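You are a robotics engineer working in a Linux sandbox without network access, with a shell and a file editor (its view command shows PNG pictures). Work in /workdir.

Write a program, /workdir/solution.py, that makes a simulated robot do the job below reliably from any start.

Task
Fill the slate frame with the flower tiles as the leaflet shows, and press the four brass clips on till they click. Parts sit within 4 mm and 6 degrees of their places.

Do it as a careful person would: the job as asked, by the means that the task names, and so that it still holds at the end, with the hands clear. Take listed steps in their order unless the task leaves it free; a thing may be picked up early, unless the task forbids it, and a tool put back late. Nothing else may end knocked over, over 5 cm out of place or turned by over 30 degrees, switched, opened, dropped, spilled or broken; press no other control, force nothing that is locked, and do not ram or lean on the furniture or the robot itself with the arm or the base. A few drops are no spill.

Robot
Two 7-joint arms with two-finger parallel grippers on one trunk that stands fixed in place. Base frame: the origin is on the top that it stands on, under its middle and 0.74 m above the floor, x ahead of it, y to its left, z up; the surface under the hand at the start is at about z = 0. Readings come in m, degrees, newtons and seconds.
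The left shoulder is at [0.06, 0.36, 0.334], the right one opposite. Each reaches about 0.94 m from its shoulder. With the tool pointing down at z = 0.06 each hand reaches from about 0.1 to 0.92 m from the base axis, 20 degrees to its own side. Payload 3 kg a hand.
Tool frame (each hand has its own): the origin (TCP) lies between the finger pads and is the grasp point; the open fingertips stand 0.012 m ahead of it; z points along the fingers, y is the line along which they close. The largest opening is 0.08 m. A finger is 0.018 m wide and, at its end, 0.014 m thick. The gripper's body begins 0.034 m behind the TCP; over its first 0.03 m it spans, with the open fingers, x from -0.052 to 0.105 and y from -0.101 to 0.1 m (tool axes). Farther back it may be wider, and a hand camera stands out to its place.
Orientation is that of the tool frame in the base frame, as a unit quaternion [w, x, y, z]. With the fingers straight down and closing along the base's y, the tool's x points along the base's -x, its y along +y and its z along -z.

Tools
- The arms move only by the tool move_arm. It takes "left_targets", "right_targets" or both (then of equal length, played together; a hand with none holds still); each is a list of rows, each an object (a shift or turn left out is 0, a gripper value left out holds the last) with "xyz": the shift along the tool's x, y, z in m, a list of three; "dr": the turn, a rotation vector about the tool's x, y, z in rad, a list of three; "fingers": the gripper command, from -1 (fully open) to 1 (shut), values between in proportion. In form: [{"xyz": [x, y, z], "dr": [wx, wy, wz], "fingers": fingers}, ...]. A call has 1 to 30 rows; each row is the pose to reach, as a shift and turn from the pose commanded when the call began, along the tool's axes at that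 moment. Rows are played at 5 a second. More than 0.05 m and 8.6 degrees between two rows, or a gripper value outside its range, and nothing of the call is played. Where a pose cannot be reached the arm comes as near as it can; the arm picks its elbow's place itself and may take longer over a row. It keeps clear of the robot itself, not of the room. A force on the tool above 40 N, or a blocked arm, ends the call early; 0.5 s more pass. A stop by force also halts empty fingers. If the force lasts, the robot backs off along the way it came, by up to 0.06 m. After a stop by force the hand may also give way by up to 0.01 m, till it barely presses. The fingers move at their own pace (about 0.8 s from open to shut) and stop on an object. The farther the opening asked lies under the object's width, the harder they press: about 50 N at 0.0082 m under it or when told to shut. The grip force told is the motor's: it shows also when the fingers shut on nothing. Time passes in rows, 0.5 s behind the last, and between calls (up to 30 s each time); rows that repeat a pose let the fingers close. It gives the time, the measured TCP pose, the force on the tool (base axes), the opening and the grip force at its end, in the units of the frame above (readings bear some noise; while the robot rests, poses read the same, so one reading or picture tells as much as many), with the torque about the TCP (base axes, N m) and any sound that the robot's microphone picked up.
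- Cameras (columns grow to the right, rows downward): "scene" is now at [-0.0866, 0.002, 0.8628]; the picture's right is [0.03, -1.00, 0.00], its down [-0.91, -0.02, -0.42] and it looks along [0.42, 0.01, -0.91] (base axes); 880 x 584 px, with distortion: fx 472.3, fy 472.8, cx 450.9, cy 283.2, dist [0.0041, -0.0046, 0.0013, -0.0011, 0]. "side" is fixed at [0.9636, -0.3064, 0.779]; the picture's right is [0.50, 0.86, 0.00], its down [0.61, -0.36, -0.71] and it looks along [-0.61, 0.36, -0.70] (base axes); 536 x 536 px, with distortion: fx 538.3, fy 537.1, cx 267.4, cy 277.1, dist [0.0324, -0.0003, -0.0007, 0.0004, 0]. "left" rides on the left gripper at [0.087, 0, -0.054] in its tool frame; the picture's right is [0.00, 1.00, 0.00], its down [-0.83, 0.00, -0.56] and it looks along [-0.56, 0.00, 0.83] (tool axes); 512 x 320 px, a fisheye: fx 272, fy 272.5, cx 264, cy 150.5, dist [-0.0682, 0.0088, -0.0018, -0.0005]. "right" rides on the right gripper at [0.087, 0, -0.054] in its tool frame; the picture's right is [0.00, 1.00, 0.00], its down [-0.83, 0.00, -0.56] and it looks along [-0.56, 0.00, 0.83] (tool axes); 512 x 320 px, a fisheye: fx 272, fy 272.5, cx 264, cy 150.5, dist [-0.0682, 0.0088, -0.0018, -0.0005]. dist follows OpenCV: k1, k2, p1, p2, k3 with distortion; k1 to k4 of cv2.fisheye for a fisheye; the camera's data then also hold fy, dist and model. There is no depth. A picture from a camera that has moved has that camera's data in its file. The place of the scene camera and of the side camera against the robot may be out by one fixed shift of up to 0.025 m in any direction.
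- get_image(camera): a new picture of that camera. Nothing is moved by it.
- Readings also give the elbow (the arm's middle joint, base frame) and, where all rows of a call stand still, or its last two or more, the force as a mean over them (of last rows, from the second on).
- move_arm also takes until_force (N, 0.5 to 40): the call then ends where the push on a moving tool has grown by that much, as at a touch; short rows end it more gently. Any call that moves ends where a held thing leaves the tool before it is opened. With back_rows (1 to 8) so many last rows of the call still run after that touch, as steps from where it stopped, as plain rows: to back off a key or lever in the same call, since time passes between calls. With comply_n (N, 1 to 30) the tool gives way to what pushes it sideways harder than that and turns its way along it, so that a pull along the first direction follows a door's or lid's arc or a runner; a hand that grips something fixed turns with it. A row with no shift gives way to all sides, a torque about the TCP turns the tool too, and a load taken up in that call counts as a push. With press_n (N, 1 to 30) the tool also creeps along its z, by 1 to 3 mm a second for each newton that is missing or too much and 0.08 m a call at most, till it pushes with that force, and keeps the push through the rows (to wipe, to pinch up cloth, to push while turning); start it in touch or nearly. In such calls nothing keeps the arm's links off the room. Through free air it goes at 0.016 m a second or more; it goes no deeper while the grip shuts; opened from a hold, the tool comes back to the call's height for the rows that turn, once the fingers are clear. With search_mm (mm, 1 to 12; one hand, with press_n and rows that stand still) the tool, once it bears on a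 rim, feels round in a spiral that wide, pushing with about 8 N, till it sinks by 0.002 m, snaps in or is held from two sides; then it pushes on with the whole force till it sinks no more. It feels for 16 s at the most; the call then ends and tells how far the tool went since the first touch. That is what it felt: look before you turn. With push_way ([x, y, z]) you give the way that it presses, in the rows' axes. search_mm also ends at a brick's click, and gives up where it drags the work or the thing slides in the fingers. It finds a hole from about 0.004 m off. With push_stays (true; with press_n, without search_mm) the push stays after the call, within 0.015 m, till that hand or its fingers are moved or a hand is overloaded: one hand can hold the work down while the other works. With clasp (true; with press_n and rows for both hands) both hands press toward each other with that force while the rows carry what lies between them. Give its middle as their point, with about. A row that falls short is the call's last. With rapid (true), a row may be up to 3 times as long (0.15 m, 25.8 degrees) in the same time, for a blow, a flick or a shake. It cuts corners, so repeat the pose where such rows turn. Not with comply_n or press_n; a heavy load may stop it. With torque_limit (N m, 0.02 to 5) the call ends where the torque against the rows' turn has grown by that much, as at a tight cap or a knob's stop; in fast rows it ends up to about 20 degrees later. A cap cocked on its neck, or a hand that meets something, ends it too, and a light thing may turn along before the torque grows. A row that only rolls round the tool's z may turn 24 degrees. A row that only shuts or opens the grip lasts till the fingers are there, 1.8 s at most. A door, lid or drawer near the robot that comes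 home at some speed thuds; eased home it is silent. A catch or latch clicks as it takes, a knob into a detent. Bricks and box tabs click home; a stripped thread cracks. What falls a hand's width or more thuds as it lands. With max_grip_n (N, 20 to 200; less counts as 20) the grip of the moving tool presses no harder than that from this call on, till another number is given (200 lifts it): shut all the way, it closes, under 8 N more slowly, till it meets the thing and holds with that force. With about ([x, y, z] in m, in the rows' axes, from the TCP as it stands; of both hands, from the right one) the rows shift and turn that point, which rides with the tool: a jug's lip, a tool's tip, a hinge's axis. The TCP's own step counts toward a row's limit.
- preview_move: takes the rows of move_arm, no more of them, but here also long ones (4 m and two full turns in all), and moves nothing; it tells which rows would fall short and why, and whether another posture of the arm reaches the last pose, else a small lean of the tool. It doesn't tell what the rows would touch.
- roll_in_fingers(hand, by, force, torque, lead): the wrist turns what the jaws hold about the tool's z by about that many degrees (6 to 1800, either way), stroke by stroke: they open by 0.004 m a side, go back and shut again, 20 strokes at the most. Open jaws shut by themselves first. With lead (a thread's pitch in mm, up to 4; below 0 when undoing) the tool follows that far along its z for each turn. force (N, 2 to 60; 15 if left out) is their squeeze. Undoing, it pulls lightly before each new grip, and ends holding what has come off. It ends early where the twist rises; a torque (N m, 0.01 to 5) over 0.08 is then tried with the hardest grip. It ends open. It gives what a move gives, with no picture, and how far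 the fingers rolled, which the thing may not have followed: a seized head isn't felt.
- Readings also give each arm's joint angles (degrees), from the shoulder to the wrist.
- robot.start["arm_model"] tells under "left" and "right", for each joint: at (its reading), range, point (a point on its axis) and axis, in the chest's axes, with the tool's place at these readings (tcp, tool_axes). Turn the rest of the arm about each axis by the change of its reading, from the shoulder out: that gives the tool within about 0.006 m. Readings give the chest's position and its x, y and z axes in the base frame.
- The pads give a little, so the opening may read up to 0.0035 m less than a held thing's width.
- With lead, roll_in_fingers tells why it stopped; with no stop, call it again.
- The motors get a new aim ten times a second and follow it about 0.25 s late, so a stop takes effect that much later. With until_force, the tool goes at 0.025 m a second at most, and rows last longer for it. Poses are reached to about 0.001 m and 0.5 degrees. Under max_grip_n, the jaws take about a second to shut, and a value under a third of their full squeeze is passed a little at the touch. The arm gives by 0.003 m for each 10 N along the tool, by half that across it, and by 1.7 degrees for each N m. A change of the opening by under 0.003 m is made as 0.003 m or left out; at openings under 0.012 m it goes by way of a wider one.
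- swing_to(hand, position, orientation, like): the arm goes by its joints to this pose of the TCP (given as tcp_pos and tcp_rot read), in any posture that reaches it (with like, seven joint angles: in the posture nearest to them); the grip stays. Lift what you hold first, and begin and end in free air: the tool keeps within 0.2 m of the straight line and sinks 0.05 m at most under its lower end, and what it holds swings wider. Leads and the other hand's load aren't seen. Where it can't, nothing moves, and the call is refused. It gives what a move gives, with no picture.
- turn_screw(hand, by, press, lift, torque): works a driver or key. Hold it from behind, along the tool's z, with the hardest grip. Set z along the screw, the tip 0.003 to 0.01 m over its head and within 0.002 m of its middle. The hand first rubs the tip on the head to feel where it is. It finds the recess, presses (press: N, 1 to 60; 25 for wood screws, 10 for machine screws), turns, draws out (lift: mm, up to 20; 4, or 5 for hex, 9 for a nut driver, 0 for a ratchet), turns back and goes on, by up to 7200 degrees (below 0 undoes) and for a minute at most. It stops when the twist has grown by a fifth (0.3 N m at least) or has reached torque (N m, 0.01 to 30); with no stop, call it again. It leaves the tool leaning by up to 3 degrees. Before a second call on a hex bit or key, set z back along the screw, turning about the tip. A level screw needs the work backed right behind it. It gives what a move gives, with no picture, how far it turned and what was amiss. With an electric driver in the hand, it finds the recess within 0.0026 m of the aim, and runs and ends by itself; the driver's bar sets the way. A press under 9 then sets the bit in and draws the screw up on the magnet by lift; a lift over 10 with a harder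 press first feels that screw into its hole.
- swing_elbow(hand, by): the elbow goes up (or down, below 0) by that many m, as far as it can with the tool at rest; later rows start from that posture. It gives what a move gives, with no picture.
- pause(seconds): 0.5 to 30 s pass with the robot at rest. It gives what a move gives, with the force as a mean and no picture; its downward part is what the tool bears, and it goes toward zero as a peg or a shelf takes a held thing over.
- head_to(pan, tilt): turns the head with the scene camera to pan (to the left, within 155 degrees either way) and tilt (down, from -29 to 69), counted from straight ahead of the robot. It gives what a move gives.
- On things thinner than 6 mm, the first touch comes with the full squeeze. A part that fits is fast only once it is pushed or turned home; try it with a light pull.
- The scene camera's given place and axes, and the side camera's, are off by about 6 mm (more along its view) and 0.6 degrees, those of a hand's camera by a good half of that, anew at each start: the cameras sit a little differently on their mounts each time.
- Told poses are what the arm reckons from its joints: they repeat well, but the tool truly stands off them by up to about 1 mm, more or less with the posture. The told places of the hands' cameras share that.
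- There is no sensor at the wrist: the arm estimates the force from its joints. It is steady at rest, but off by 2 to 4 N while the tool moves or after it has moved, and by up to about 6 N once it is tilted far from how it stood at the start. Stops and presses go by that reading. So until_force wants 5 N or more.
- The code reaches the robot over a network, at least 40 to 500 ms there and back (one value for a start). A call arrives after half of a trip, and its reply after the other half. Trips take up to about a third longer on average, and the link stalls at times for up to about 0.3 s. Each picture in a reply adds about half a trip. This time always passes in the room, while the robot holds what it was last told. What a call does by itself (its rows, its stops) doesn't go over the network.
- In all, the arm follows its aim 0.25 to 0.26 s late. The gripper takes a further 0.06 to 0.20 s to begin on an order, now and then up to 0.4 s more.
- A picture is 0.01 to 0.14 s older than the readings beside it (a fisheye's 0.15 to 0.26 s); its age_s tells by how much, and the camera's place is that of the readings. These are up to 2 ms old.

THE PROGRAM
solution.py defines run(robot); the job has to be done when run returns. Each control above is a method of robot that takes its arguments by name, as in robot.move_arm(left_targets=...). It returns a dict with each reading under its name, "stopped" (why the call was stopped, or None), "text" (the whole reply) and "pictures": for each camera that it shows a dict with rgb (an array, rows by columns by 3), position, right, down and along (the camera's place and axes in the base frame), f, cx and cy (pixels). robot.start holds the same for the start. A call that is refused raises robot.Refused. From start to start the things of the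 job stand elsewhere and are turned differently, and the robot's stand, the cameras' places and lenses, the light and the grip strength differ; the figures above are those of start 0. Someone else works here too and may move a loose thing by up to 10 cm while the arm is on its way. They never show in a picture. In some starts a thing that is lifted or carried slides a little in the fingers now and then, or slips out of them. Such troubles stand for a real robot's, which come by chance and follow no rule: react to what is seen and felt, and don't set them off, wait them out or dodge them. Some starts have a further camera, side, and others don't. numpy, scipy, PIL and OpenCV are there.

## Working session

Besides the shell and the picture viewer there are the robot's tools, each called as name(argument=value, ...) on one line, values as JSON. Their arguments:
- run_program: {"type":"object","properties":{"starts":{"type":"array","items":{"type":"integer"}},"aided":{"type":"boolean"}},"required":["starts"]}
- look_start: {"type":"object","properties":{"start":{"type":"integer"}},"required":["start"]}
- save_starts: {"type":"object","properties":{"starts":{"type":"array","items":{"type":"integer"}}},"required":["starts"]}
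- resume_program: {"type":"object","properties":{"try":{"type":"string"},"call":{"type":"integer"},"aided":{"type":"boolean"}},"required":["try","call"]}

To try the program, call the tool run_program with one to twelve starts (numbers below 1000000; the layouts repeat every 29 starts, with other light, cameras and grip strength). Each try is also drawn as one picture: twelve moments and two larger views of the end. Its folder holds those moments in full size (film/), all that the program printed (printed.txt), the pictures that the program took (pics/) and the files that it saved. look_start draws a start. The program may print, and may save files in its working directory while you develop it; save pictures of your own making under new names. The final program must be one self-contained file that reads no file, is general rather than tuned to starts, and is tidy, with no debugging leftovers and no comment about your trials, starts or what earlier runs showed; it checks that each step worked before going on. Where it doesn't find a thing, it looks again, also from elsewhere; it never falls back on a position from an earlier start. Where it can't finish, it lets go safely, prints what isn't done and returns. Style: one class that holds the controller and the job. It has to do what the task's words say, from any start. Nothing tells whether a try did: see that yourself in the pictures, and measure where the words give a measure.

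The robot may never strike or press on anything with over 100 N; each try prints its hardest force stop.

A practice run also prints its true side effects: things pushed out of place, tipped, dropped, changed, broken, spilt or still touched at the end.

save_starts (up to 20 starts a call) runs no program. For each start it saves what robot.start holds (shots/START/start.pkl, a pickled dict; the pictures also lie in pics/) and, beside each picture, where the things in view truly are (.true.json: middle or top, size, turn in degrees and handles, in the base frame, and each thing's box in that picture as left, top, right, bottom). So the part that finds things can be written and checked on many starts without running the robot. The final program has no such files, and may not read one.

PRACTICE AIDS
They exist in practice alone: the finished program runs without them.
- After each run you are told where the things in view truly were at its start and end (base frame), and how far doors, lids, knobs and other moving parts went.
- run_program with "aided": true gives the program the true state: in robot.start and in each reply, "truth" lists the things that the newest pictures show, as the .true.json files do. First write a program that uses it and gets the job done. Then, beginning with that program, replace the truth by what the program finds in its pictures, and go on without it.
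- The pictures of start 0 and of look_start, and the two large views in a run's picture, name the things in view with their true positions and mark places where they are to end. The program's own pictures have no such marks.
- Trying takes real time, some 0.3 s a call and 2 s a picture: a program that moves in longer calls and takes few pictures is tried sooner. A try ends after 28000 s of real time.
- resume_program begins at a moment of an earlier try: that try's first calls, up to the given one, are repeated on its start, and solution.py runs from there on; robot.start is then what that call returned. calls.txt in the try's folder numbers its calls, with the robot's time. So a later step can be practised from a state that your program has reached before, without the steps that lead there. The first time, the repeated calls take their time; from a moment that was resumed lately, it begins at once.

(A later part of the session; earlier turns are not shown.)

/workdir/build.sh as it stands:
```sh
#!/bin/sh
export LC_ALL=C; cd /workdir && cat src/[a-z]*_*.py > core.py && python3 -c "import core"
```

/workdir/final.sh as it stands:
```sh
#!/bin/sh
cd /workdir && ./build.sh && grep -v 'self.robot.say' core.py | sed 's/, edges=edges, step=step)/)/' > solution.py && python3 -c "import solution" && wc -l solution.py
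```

run_program(starts=[87,88,89,90,91,92,93,94,95,96,97,98], aided=true)

```text
start 87: the program ran to its end; ended at 1214 s after 679 calls; force stops 0; side effects: none; picture: runs/035_start87/film.png
truly, at the start (base frame, m): slate frame middle [0.32, -0.07, 0.028], turned -90.0 degrees; green flower tile middle [0.246, -0.388, 0.028], turned 119.0 degrees; yellow flower tile middle [0.369, 0.125, 0.026], turned -125.0 degrees; blue flower tile middle [0.324, -0.281, 0.028], turned 29.0 degrees; pink flower tile middle [0.245, 0.289, 0.026], turned 37.0 degrees; red flower tile middle [0.169, -0.217, 0.019], turned -114.0 degrees; teal flower tile middle [0.385, 0.343, 0.028], turned -144.0 degrees; orange flower tile middle [0.177, -0.075, 0.021], turned 137.0 degrees; purple flower tile middle [0.499, -0.325, 0.028], turned 143.0 degrees; brass clip middle [0.441, -0.108, 0.02], turned -125.0 degrees; brass clip middle [0.51, -0.005, 0.02], turned -92.0 degrees; brass clip middle [0.501, -0.223, 0.02], turned 124.0 degrees; brass clip middle [0.503, -0.105, 0.02], turned -64.0 degrees; tile panel leaflet middle [0.652, -0.07, 0.133], turned -90.0 degrees; rubber stamp middle [0.848, -0.26, 0.179], turned -90.0 degrees; delivery note middle [0.883, -0.48, 0.14], its own corners [[0.809, -0.585, 0.14], [0.957, -0.585, 0.14], [0.957, -0.375, 0.14], [0.809, -0.375, 0.14]], 100% lying open
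truly, at the end (base frame, m): slate frame middle [0.32, -0.07, 0.028], turned -90.0 degrees; green flower tile middle [0.296, 0.01, 0.044], turned -91.0 degrees; yellow flower tile middle [0.296, -0.043, 0.042], turned -90.0 degrees; blue flower tile middle [0.296, -0.099, 0.044], turned -90.0 degrees; pink flower tile middle [0.296, -0.151, 0.042], turned -90.0 degrees; red flower tile middle [0.343, 0.01, 0.042], turned -90.0 degrees; teal flower tile middle [0.344, -0.043, 0.044], turned -90.0 degrees; orange flower tile middle [0.344, -0.099, 0.042], turned -89.0 degrees; purple flower tile middle [0.347, -0.152, 0.044], turned -90.0 degrees; brass clip middle [0.384, -0.127, 0.045], turned -126.0 degrees; brass clip middle [0.384, -0.015, 0.045], turned 87.0 degrees; brass clip middle [0.256, -0.014, 0.045], turned -149.0 degrees; brass clip middle [0.256, -0.126, 0.045], turned -49.0 degrees
blue: it didn't go in
pink: it isn't in its place
pink: it didn't go in
clip 3: it lies otherwise than was thought
All tiles and clips are fitted.

start 88: the program ran to its end; ended at 1012 s after 540 calls; force stops 0; side effects: none; picture: runs/035_start88/film.png
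truly, at the start (base frame, m): slate frame middle [0.271, -0.121, 0.027], turned -178.0 degrees; green flower tile middle [0.289, -0.477, 0.028], turned 74.0 degrees; yellow flower tile middle [0.369, 0.075, 0.026], turned -125.0 degrees; blue flower tile middle [0.464, -0.266, 0.028], turned -13.0 degrees; pink flower tile middle [0.183, 0.254, 0.02], turned 9.0 degrees; red flower tile middle [0.196, -0.353, 0.023], turned 123.0 degrees; teal flower tile middle [0.385, 0.239, 0.028], turned 136.0 degrees; orange flower tile middle [0.223, 0.115, 0.026], turned 47.0 degrees; purple flower tile middle [0.399, -0.424, 0.028], turned -1.0 degrees; brass clip middle [0.463, 0.056, 0.02], turned -57.0 degrees; brass clip middle [0.454, -0.064, 0.02], turned 149.0 degrees; brass clip middle [0.454, -0.174, 0.02], turned -18.0 degrees; brass clip middle [0.517, -0.001, 0.02], turned -126.0 degrees; tile panel leaflet middle [0.659, -0.153, 0.133], turned -91.0 degrees; panel ware board middle [0.375, -0.12, 0.006], turned -90.0 degrees; rubber stamp middle [0.848, -0.31, 0.179], turned -90.0 degrees
truly, at the end (base frame, m): slate frame middle [0.271, -0.121, 0.027], turned -178.0 degrees; green flower tile middle [0.349, -0.094, 0.044], turned -178.0 degrees; yellow flower tile middle [0.296, -0.096, 0.041], turned -178.0 degrees; blue flower tile middle [0.242, -0.099, 0.042], turned -178.0 degrees; pink flower tile middle [0.191, -0.099, 0.04], turned -178.0 degrees; red flower tile middle [0.352, -0.142, 0.042], turned -178.0 degrees; teal flower tile middle [0.299, -0.144, 0.043], turned -178.0 degrees; orange flower tile middle [0.243, -0.147, 0.041], turned -178.0 degrees; purple flower tile middle [0.191, -0.151, 0.042], turned -178.0 degrees; brass clip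 middle [0.212, -0.059, 0.043], turned 170.0 degrees; brass clip middle [0.324, -0.055, 0.044], turned -29.0 degrees; brass clip middle [0.329, -0.183, 0.044], turned 75.0 degrees; brass clip middle [0.217, -0.187, 0.043], turned 54.0 degrees
purple: it slipped out of the fingers
All tiles and clips are fitted.

start 89: the program ran to its end; ended at 1093 s after 626 calls; force stops 0; side effects: none; picture: runs/035_start89/film.png
truly, at the start (base frame, m): slate frame middle [0.32, -0.07, 0.028], turned -90.0 degrees; green flower tile middle [0.18, -0.425, 0.021], turned 46.0 degrees; yellow flower tile middle [0.369, 0.125, 0.026], turned -125.0 degrees; blue flower tile middle [0.363, -0.274, 0.028], turned 0.0 degrees; pink flower tile middle [0.172, 0.246, 0.014], turned 94.0 degrees; red flower tile middle [0.218, -0.273, 0.026], turned 19.0 degrees; teal flower tile middle [0.431, 0.307, 0.028], turned -80.0 degrees; orange flower tile middle [0.167, -0.027, 0.014], turned -56.0 degrees; purple flower tile middle [0.42, -0.424, 0.028], turned -80.0 degrees; brass clip middle [0.467, 0.076, 0.02], turned 35.0 degrees; brass clip middle [0.489, -0.033, 0.02], turned 84.0 degrees; brass clip middle [0.454, -0.136, 0.02], turned -176.0 degrees; brass clip middle [0.456, 0.148, 0.02], turned 144.0 degrees; rubber stamp middle [0.848, -0.26, 0.179], turned -90.0 degrees; tile panel leaflet middle [0.652, -0.07, 0.133], turned -90.0 degrees; ink pad middle [0.888, -0.17, 0.147], turned 0.0 degrees
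truly, at the end (base frame, m): slate frame middle [0.32, -0.07, 0.028], turned -90.0 degrees; green flower tile middle [0.297, 0.01, 0.044], turned -90.0 degrees; yellow flower tile middle [0.296, -0.043, 0.042], turned -90.0 degrees; blue flower tile middle [0.297, -0.098, 0.044], turned -90.0 degrees; pink flower tile middle [0.296, -0.151, 0.042], turned -90.0 degrees; red flower tile middle [0.344, 0.011, 0.042], turned -90.0 degrees; teal flower tile middle [0.344, -0.042, 0.044], turned -90.0 degrees; orange flower tile middle [0.345, -0.098, 0.042], turned -90.0 degrees; purple flower tile middle [0.347, -0.151, 0.044], turned -90.0 degrees; brass clip middle [0.256, -0.014, 0.045], turned -11.0 degrees; brass clip middle [0.384, -0.014, 0.045], turned 100.0 degrees; brass clip middle [0.384, -0.126, 0.045], turned 34.0 degrees; brass clip middle [0.256, -0.126, 0.045], turned -79.0 degrees
red: it lies otherwise than was thought
red: it lies otherwise than was thought
red: it has tipped in the fingers
purple: it slipped out of the fingers
blue: it slipped out of the fingers
All tiles and clips are fitted.

start 90: the program ran to its end; ended at 872 s after 468 calls; force stops 0; side effects: none; picture: runs/035_start90/film.png
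truly, at the start (base frame, m): slate frame middle [0.32, -0.02, 0.028], turned -90.0 degrees; green flower tile middle [0.259, -0.389, 0.028], turned 22.0 degrees; yellow flower tile middle [0.369, 0.175, 0.026], turned -125.0 degrees; blue flower tile middle [0.363, -0.224, 0.028], turned 0.0 degrees; pink flower tile middle [0.239, 0.379, 0.026], turned 48.0 degrees; red flower tile middle [0.245, -0.211, 0.026], turned -142.0 degrees; teal flower tile middle [0.472, 0.266, 0.028], turned -11.0 degrees; orange flower tile middle [0.182, -0.026, 0.014], turned 79.0 degrees; purple flower tile middle [0.376, -0.427, 0.028], turned 164.0 degrees; brass clip middle [0.497, -0.234, 0.02], turned 174.0 degrees; brass clip middle [0.44, -0.016, 0.02], turned 151.0 degrees; brass clip middle [0.501, 0.108, 0.02], turned 176.0 degrees; brass clip middle [0.489, -0.175, 0.02], turned 34.0 degrees; tile panel leaflet middle [0.652, -0.02, 0.133], turned -90.0 degrees; rubber stamp middle [0.848, -0.21, 0.179], turned -90.0 degrees; delivery note middle [0.883, -0.43, 0.14], its own corners [[0.809, -0.535, 0.14], [0.957, -0.535, 0.14], [0.957, -0.325, 0.14], [0.809, -0.325, 0.14]], 100% lying open
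truly, at the end (base frame, m): slate frame middle [0.32, -0.02, 0.028], turned -90.0 degrees; green flower tile middle [0.297, 0.059, 0.044], turned -90.0 degrees; yellow flower tile middle [0.296, 0.006, 0.042], turned -90.0 degrees; blue flower tile middle [0.297, -0.048, 0.044], turned -90.0 degrees; pink flower tile middle [0.297, -0.1, 0.042], turned -90.0 degrees; red flower tile middle [0.344, 0.06, 0.042], turned -90.0 degrees; teal flower tile middle [0.345, 0.007, 0.044], turned -90.0 degrees; orange flower tile middle [0.345, -0.048, 0.042], turned -90.0 degrees; purple flower tile middle [0.347, -0.101, 0.044], turned -90.0 degrees; brass clip middle [0.256, -0.076, 0.045], turned 161.0 degrees; brass clip middle [0.384, 0.036, 0.045], turned -29.0 degrees; brass clip middle [0.256, 0.036, 0.045], turned 84.0 degrees; brass clip middle [0.384, -0.076, 0.045], turned -115.0 degrees
All tiles and clips are fitted.

start 91: the program ran to its end; ended at 909 s after 474 calls; force stops 0; side effects: none; picture: runs/035_start91/film.png
truly, at the start (base frame, m): slate frame middle [0.307, -0.082, 0.028], turned -90.0 degrees; green flower tile middle [0.219, -0.425, 0.028], turned 90.0 degrees; yellow flower tile middle [0.356, 0.112, 0.026], turned -125.0 degrees; blue flower tile middle [0.35, -0.287, 0.028], turned 0.0 degrees; pink flower tile middle [0.233, 0.279, 0.026], turned 73.0 degrees; red flower tile middle [0.207, -0.28, 0.026], turned 39.0 degrees; teal flower tile middle [0.367, 0.279, 0.028], turned 100.0 degrees; orange flower tile middle [0.201, 0.15, 0.026], turned -102.0 degrees; purple flower tile middle [0.392, -0.475, 0.028], turned 139.0 degrees; brass clip middle [0.449, 0.112, 0.02], turned 57.0 degrees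; brass clip middle [0.468, -0.228, 0.02], turned -99.0 degrees; brass clip middle [0.462, 0.057, 0.02], turned -28.0 degrees; brass clip middle [0.443, -0.278, 0.02], turned -77.0 degrees; tile panel leaflet middle [0.651, -0.035, 0.133], turned -88.0 degrees; rubber stamp middle [0.848, -0.26, 0.179], turned -90.0 degrees; panel ware board middle [0.362, -0.083, 0.006], turned -90.0 degrees
truly, at the end (base frame, m): slate frame middle [0.307, -0.083, 0.028], turned -90.0 degrees; green flower tile middle [0.284, -0.003, 0.044], turned -90.0 degrees; yellow flower tile middle [0.283, -0.056, 0.042], turned -90.0 degrees; blue flower tile middle [0.283, -0.111, 0.044], turned -90.0 degrees; pink flower tile middle [0.283, -0.163, 0.042], turned -90.0 degrees; red flower tile middle [0.331, -0.002, 0.042], turned -90.0 degrees; teal flower tile middle [0.331, -0.055, 0.044], turned -90.0 degrees; orange flower tile middle [0.331, -0.11, 0.042], turned -90.0 degrees; purple flower tile middle [0.334, -0.163, 0.044], turned -90.0 degrees; brass clip middle [0.243, -0.027, 0.045], turned -77.0 degrees; brass clip middle [0.371, -0.139, 0.045], turned -144.0 degrees; brass clip middle [0.371, -0.027, 0.045], turned 15.0 degrees; brass clip middle [0.243, -0.139, 0.045], turned -47.0 degrees
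pink: it lies otherwise than was thought
All tiles and clips are fitted.

start 92: the program ran to its end; ended at 952 s after 502 calls; force stops 0; side effects: none; picture: runs/035_start92/film.png
truly, at the start (base frame, m): slate frame middle [0.302, -0.068, 0.028], turned -92.0 degrees; green flower tile middle [0.216, -0.42, 0.028], turned 52.0 degrees; yellow flower tile middle [0.479, 0.073, 0.026], turned -21.0 degrees; blue flower tile middle [0.34, -0.273, 0.028], turned -2.0 degrees; pink flower tile middle [0.236, 0.326, 0.026], turned 125.0 degrees; red flower tile middle [0.237, -0.274, 0.026], turned -112.0 degrees; teal flower tile middle [0.368, 0.197, 0.028], turned 164.0 degrees; orange flower tile middle [0.208, 0.154, 0.026], turned 132.0 degrees; purple flower tile middle [0.379, -0.425, 0.028], turned -36.0 degrees; brass clip middle [0.464, -0.222, 0.02], turned 9.0 degrees; brass clip middle [0.454, -0.154, 0.02], turned 51.0 degrees; brass clip middle [0.469, -0.031, 0.02], turned -35.0 degrees; brass clip middle [0.475, -0.282, 0.02], turned 142.0 degrees; tile panel leaflet middle [0.658, -0.074, 0.133], turned -89.0 degrees; ink pad middle [0.888, -0.17, 0.147], turned 0.0 degrees; panel ware board middle [0.357, -0.069, 0.006], turned -92.0 degrees
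truly, at the end (base frame, m): slate frame middle [0.302, -0.068, 0.028], turned -92.0 degrees; green flower tile middle [0.281, 0.014, 0.044], turned -91.0 degrees; yellow flower tile middle [0.278, -0.04, 0.042], turned -92.0 degrees; blue flower tile middle [0.277, -0.094, 0.044], turned -92.0 degrees; pink flower tile middle [0.276, -0.147, 0.042], turned -91.0 degrees; red flower tile middle [0.328, 0.013, 0.042], turned -92.0 degrees; teal flower tile middle [0.327, -0.04, 0.044], turned -92.0 degrees; orange flower tile middle [0.325, -0.096, 0.042], turned -92.0 degrees; purple flower tile middle [0.327, -0.15, 0.044], turned -92.0 degrees; brass clip middle [0.236, -0.122, 0.045], turned 112.0 degrees; brass clip middle [0.364, -0.125, 0.045], turned 79.0 degrees; brass clip middle [0.367, -0.013, 0.045], turned 112.0 degrees; brass clip middle [0.239, -0.01, 0.045], turned -174.0 degrees
red: it lies otherwise than was thought
red: it lies otherwise than was thought
All tiles and clips are fitted.

start 93: the program ran to its end; ended at 973 s after 573 calls; force stops 0; side effects: none; picture: runs/035_start93/film.png
truly, at the start (base frame, m): slate frame middle [0.296, -0.16, 0.027], turned -180.0 degrees; green flower tile middle [0.178, -0.515, 0.021], turned -151.0 degrees; yellow flower tile middle [0.468, 0.037, 0.026], turned -167.0 degrees; blue flower tile middle [0.433, -0.368, 0.028], turned -179.0 degrees; pink flower tile middle [0.226, 0.218, 0.026], turned -11.0 degrees; red flower tile middle [0.261, -0.378, 0.026], turned -110.0 degrees; teal flower tile middle [0.46, 0.164, 0.028], turned -151.0 degrees; orange flower tile middle [0.169, 0.075, 0.014], turned 91.0 degrees; purple flower tile middle [0.417, -0.541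, 0.028], turned -91.0 degrees; brass clip middle [0.517, -0.088, 0.02], turned 139.0 degrees; brass clip middle [0.46, -0.286, 0.02], turned -19.0 degrees; brass clip middle [0.331, 0.041, 0.02], turned -122.0 degrees; brass clip middle [0.502, -0.341, 0.02], turned -72.0 degrees; tile panel leaflet middle [0.657, -0.159, 0.133], turned -90.0 degrees; panel ware board middle [0.375, -0.17, 0.006], turned -90.0 degrees; rubber stamp middle [0.848, -0.36, 0.179], turned -90.0 degrees
truly, at the end (base frame, m): slate frame middle [0.296, -0.161, 0.027], turned -180.0 degrees; green flower tile middle [0.377, -0.136, 0.044], turned -180.0 degrees; yellow flower tile middle [0.324, -0.136, 0.042], turned -180.0 degrees; blue flower tile middle [0.27, -0.137, 0.043], turned -180.0 degrees; pink flower tile middle [0.217, -0.136, 0.04], turned -180.0 degrees; red flower tile middle [0.376, -0.184, 0.042], turned -180.0 degrees; teal flower tile middle [0.324, -0.185, 0.043], turned -180.0 degrees; orange flower tile middle [0.268, -0.185, 0.041], turned -180.0 degrees; purple flower tile middle [0.215, -0.187, 0.042], turned -180.0 degrees; brass clip middle [0.24, -0.097, 0.043], turned 49.0 degrees; brass clip middle [0.352, -0.224, 0.044], turned 175.0 degrees; brass clip middle [0.352, -0.096, 0.044], turned -137.0 degrees; brass clip middle [0.24, -0.225, 0.043], turned 124.0 degrees
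All tiles and clips are fitted.

start 94: the program ran to its end; ended at 904 s after 531 calls; force stops 0; side effects: none; picture: runs/035_start94/film.png
truly, at the start (base frame, m): slate frame middle [0.311, 0.117, 0.028], turned -91.0 degrees; green flower tile middle [0.201, -0.217, 0.028], turned 145.0 degrees; yellow flower tile middle [0.363, 0.311, 0.026], turned -126.0 degrees; blue flower tile middle [0.455, -0.036, 0.028], turned -117.0 degrees; pink flower tile middle [0.289, 0.439, 0.026], turned 26.0 degrees; red flower tile middle [0.159, -0.051, 0.019], turned -125.0 degrees; teal flower tile middle [0.435, 0.446, 0.028], turned -45.0 degrees; orange flower tile middle [0.224, 0.343, 0.026], turned 172.0 degrees; purple flower tile middle [0.383, -0.272, 0.028], turned 131.0 degrees; brass clip middle [0.496, 0.112, 0.02], turned -82.0 degrees; brass clip middle [0.431, 0.081, 0.02], turned -139.0 degrees; brass clip middle [0.504, 0.305, 0.02], turned -35.0 degrees; brass clip middle [0.502, 0.178, 0.02], turned -39.0 degrees; tile panel leaflet middle [0.657, 0.15, 0.133], turned -90.0 degrees; rubber stamp middle [0.848, -0.06, 0.179], turned -90.0 degrees; panel ware board middle [0.366, 0.116, 0.006], turned -91.0 degrees
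truly, at the end (base frame, m): slate frame middle [0.311, 0.117, 0.028], turned -91.0 degrees; green flower tile middle [0.289, 0.198, 0.044], turned -91.0 degrees; yellow flower tile middle [0.288, 0.145, 0.042], turned -91.0 degrees; blue flower tile middle [0.287, 0.091, 0.044], turned -91.0 degrees; pink flower tile middle [0.285, 0.039, 0.042], turned -92.0 degrees; red flower tile middle [0.336, 0.197, 0.042], turned -91.0 degrees; teal flower tile middle [0.336, 0.144, 0.044], turned -91.0 degrees; orange flower tile middle [0.335, 0.089, 0.042], turned -91.0 degrees; purple flower tile middle [0.337, 0.035, 0.044], turned -91.0 degrees; brass clip middle [0.246, 0.062, 0.045], turned 98.0 degrees; brass clip middle [0.374, 0.06, 0.045], turned -139.0 degrees; brass clip middle [0.248, 0.174, 0.045], turned -50.0 degrees; brass clip middle [0.376, 0.172, 0.045], turned 139.0 degrees
truly, parts that move: photo booth scan key slides from 0 (shut) to 4 (open) mm: -0 at the start, -0 to -0 on the way, -0 at the end
red: it lies otherwise than was thought
pink: it lies otherwise than was thought
All tiles and clips are fitted.

start 95: the program ran to its end; ended at 1128 s after 655 calls; force stops 0; side effects: none; picture: runs/035_start95/film.png
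truly, at the start (base frame, m): slate frame middle [0.263, -0.201, 0.027], turned 167.0 degrees; green flower tile middle [0.256, -0.528, 0.028], turned 141.0 degrees; yellow flower tile middle [0.369, 0.025, 0.026], turned -125.0 degrees; blue flower tile middle [0.363, -0.374, 0.028], turned 0.0 degrees; pink flower tile middle [0.219, 0.22, 0.026], turned 43.0 degrees; red flower tile middle [0.195, -0.364, 0.023], turned 62.0 degrees; teal flower tile middle [0.416, 0.186, 0.028], turned -157.0 degrees; orange flower tile middle [0.202, 0.073, 0.025], turned -72.0 degrees; purple flower tile middle [0.4, -0.551, 0.028], turned 150.0 degrees; brass clip middle [0.521, -0.302, 0.02], turned -166.0 degrees; brass clip middle [0.489, -0.071, 0.02], turned 132.0 degrees; brass clip middle [0.464, -0.374, 0.02], turned -175.0 degrees; brass clip middle [0.472, -0.194, 0.02], turned -30.0 degrees; tile panel leaflet middle [0.658, -0.117, 0.133], turned -91.0 degrees; panel ware board middle [0.375, -0.17, 0.006], turned -90.0 degrees; ink pad middle [0.888, -0.27, 0.147], turned 0.0 degrees
truly, at the end (base frame, m): slate frame middle [0.281, -0.183, 0.027], turned 162.0 degrees; green flower tile middle [0.365, -0.186, 0.044], turned 162.0 degrees; yellow flower tile middle [0.315, -0.168, 0.042], turned 162.0 degrees; blue flower tile middle [0.263, -0.151, 0.043], turned 162.0 degrees; pink flower tile middle [0.212, -0.134, 0.04], turned 162.0 degrees; red flower tile middle [0.349, -0.23, 0.042], turned 162.0 degrees; teal flower tile middle [0.298, -0.214, 0.043], turned 162.0 degrees; orange flower tile middle [0.246, -0.197, 0.041], turned 162.0 degrees; purple flower tile middle [0.195, -0.183, 0.042], turned 162.0 degrees; brass clip middle [0.208,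 -0.226, 0.043], turned 56.0 degrees; brass clip middle [0.247, -0.104, 0.043], turned -3.0 degrees; brass clip middle [0.314, -0.261, 0.044], turned -12.0 degrees; brass clip middle [0.354, -0.139, 0.045], turned 87.0 degrees
All tiles and clips are fitted.

start 96: the program ran to its end; ended at 922 s after 462 calls; force stops 0; side effects: none; picture: runs/035_start96/film.png
truly, at the start (base frame, m): slate frame middle [0.314, -0.077, 0.028], turned -90.0 degrees; green flower tile middle [0.182, -0.453, 0.022], turned -159.0 degrees; yellow flower tile middle [0.363, 0.117, 0.026], turned -125.0 degrees; blue flower tile middle [0.451, -0.281, 0.028], turned 74.0 degrees; pink flower tile middle [0.221, 0.315, 0.026], turned 149.0 degrees; red flower tile middle [0.2, -0.295, 0.026], turned -176.0 degrees; teal flower tile middle [0.361, 0.256, 0.028], turned -56.0 degrees; orange flower tile middle [0.216, 0.121, 0.026], turned -123.0 degrees; purple flower tile middle [0.385, -0.478, 0.028], turned 24.0 degrees; brass clip middle [0.464, 0.089, 0.02], turned 169.0 degrees; brass clip middle [0.45, 0.143, 0.02], turned 61.0 degrees; brass clip middle [0.491, 0.036, 0.02], turned 169.0 degrees; brass clip middle [0.493, -0.029, 0.02], turned -9.0 degrees; rubber stamp middle [0.848, -0.26, 0.179], turned -90.0 degrees; tile panel leaflet middle [0.651, -0.088, 0.133], turned -91.0 degrees; delivery note middle [0.883, -0.48, 0.14], its own corners [[0.809, -0.585, 0.14], [0.957, -0.585, 0.14], [0.957, -0.375, 0.14], [0.809, -0.375, 0.14]], 100% lying open
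truly, at the end (base frame, m): slate frame middle [0.314, -0.077, 0.028], turned -90.0 degrees; green flower tile middle [0.29, 0.002, 0.044], turned -91.0 degrees; yellow flower tile middle [0.29, -0.051, 0.042], turned -91.0 degrees; blue flower tile middle [0.289, -0.106, 0.044], turned -90.0 degrees; pink flower tile middle [0.289, -0.158, 0.042], turned -90.0 degrees; red flower tile middle [0.337, 0.002, 0.042], turned -90.0 degrees; teal flower tile middle [0.338, -0.051, 0.044], turned -90.0 degrees; orange flower tile middle [0.338, -0.107, 0.042], turned -90.0 degrees; purple flower tile middle [0.341, -0.159, 0.044], turned -90.0 degrees; brass clip middle [0.25, -0.021, 0.045], turned 34.0 degrees; brass clip middle [0.249, -0.133, 0.045], turned 0.0 degrees; brass clip middle [0.377, -0.134, 0.045], turned -163.0 degrees; brass clip middle [0.378, -0.022, 0.045], turned 80.0 degrees
teal: it slipped out of the fingers
All tiles and clips are fitted.

start 97: the program ran to its end; ended at 962 s after 553 calls; force stops 0; side effects: none; picture: runs/035_start97/film.png
truly, at the start (base frame, m): slate frame middle [0.229, -0.145, 0.027], turned 174.0 degrees; green flower tile middle [0.23, -0.445, 0.028], turned -47.0 degrees; yellow flower tile middle [0.478, 0.063, 0.026], turned -76.0 degrees; blue flower tile middle [0.363, -0.324, 0.028], turned 0.0 degrees; pink flower tile middle [0.222, 0.273, 0.026], turned 43.0 degrees; red flower tile middle [0.186, -0.306, 0.021], turned 141.0 degrees; teal flower tile middle [0.41, 0.221, 0.028], turned 101.0 degrees; orange flower tile middle [0.216, 0.055, 0.026], turned -86.0 degrees; purple flower tile middle [0.434, -0.477, 0.028], turned 11.0 degrees; brass clip middle [0.526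, -0.031, 0.02], turned 91.0 degrees; brass clip middle [0.515, -0.256, 0.02], turned -97.0 degrees; brass clip middle [0.437, -0.072, 0.02], turned -44.0 degrees; brass clip middle [0.522, -0.162, 0.02], turned -155.0 degrees; rubber stamp middle [0.848, -0.31, 0.179], turned -90.0 degrees; tile panel leaflet middle [0.652, -0.12, 0.133], turned -90.0 degrees; ink pad middle [0.888, -0.22, 0.147], turned 0.0 degrees
truly, at the end (base frame, m): slate frame middle [0.269, -0.093, 0.027], turned 164.0 degrees; green flower tile middle [0.353, -0.091, 0.044], turned 164.0 degrees; yellow flower tile middle [0.3, -0.076, 0.042], turned 164.0 degrees; blue flower tile middle [0.247, -0.061, 0.042], turned 164.0 degrees; pink flower tile middle [0.198, -0.047, 0.04], turned 164.0 degrees; red flower tile middle [0.339, -0.137, 0.042], turned 164.0 degrees; teal flower tile middle [0.288, -0.123, 0.043], turned 164.0 degrees; orange flower tile middle [0.235, -0.108, 0.041], turned 164.0 degrees; purple flower tile middle [0.184, -0.096, 0.042], turned 164.0 degrees; brass clip middle [0.232, -0.016, 0.043], turned -105.0 degrees; brass clip middle [0.197, -0.139, 0.043], turned -115.0 degrees; brass clip middle [0.34, -0.047, 0.045], turned 45.0 degrees; brass clip middle [0.305, -0.17, 0.044], turned 98.0 degrees
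All tiles and clips are fitted.

start 98: the program ran to its end; ended at 852 s after 448 calls; force stops 0; side effects: none; picture: runs/035_start98/film.png
truly, at the start (base frame, m): slate frame middle [0.32, -0.07, 0.028], turned -90.0 degrees; green flower tile middle [0.227, -0.394, 0.028], turned -79.0 degrees; yellow flower tile middle [0.369, 0.125, 0.026], turned -125.0 degrees; blue flower tile middle [0.434, -0.269, 0.028], turned -179.0 degrees; pink flower tile middle [0.2, 0.24, 0.024], turned -127.0 degrees; red flower tile middle [0.261, -0.278, 0.026], turned -110.0 degrees; teal flower tile middle [0.378, 0.322, 0.028], turned -73.0 degrees; orange flower tile middle [0.192, 0.127, 0.022], turned 107.0 degrees; purple flower tile middle [0.41, -0.443, 0.028], turned 43.0 degrees; brass clip middle [0.45, 0.13, 0.02], turned 138.0 degrees; brass clip middle [0.512, -0.129, 0.02], turned -5.0 degrees; brass clip middle [0.52, 0.064, 0.02], turned 177.0 degrees; brass clip middle [0.454, 0.077, 0.02], turned -110.0 degrees; tile panel leaflet middle [0.652, -0.07, 0.133], turned -90.0 degrees; rubber stamp middle [0.848, -0.26, 0.179], turned -90.0 degrees; panel ware board middle [0.375, -0.07, 0.006], turned -90.0 degrees
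truly, at the end (base frame, m): slate frame middle [0.32, -0.07, 0.028], turned -90.0 degrees; green flower tile middle [0.297, 0.01, 0.044], turned -90.0 degrees; yellow flower tile middle [0.296, -0.043, 0.042], turned -90.0 degrees; blue flower tile middle [0.296, -0.099, 0.044], turned -90.0 degrees; pink flower tile middle [0.296, -0.151, 0.042], turned -90.0 degrees; red flower tile middle [0.344, 0.01, 0.042], turned -90.0 degrees; teal flower tile middle [0.345, -0.042, 0.044], turned -90.0 degrees; orange flower tile middle [0.344, -0.098, 0.042], turned -90.0 degrees; purple flower tile middle [0.347, -0.151, 0.044], turned -90.0 degrees; brass clip middle [0.256, -0.014, 0.045], turned -87.0 degrees; brass clip middle [0.384, -0.126, 0.045], turned -95.0 degrees; brass clip middle [0.256, -0.126, 0.045], turned -4.0 degrees; brass clip middle [0.384, -0.014, 0.045], turned -6.0 degrees
All tiles and clips are fitted.
```

```bash
cd /workdir; ls runs/035_start87 | head -20; ls runs | tail -3; diff -rq src src_035; ./final.sh; cmp solution.py final_035.py; grep -n "truth\|say(\|open(\|pickle" solution.py
```

```text
calls.txt
film
film.png
pics
printed.txt
rec.pkl.gz
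solution.py
trace.txt
035_start96
035_start97
035_start98
1641 solution.py
```

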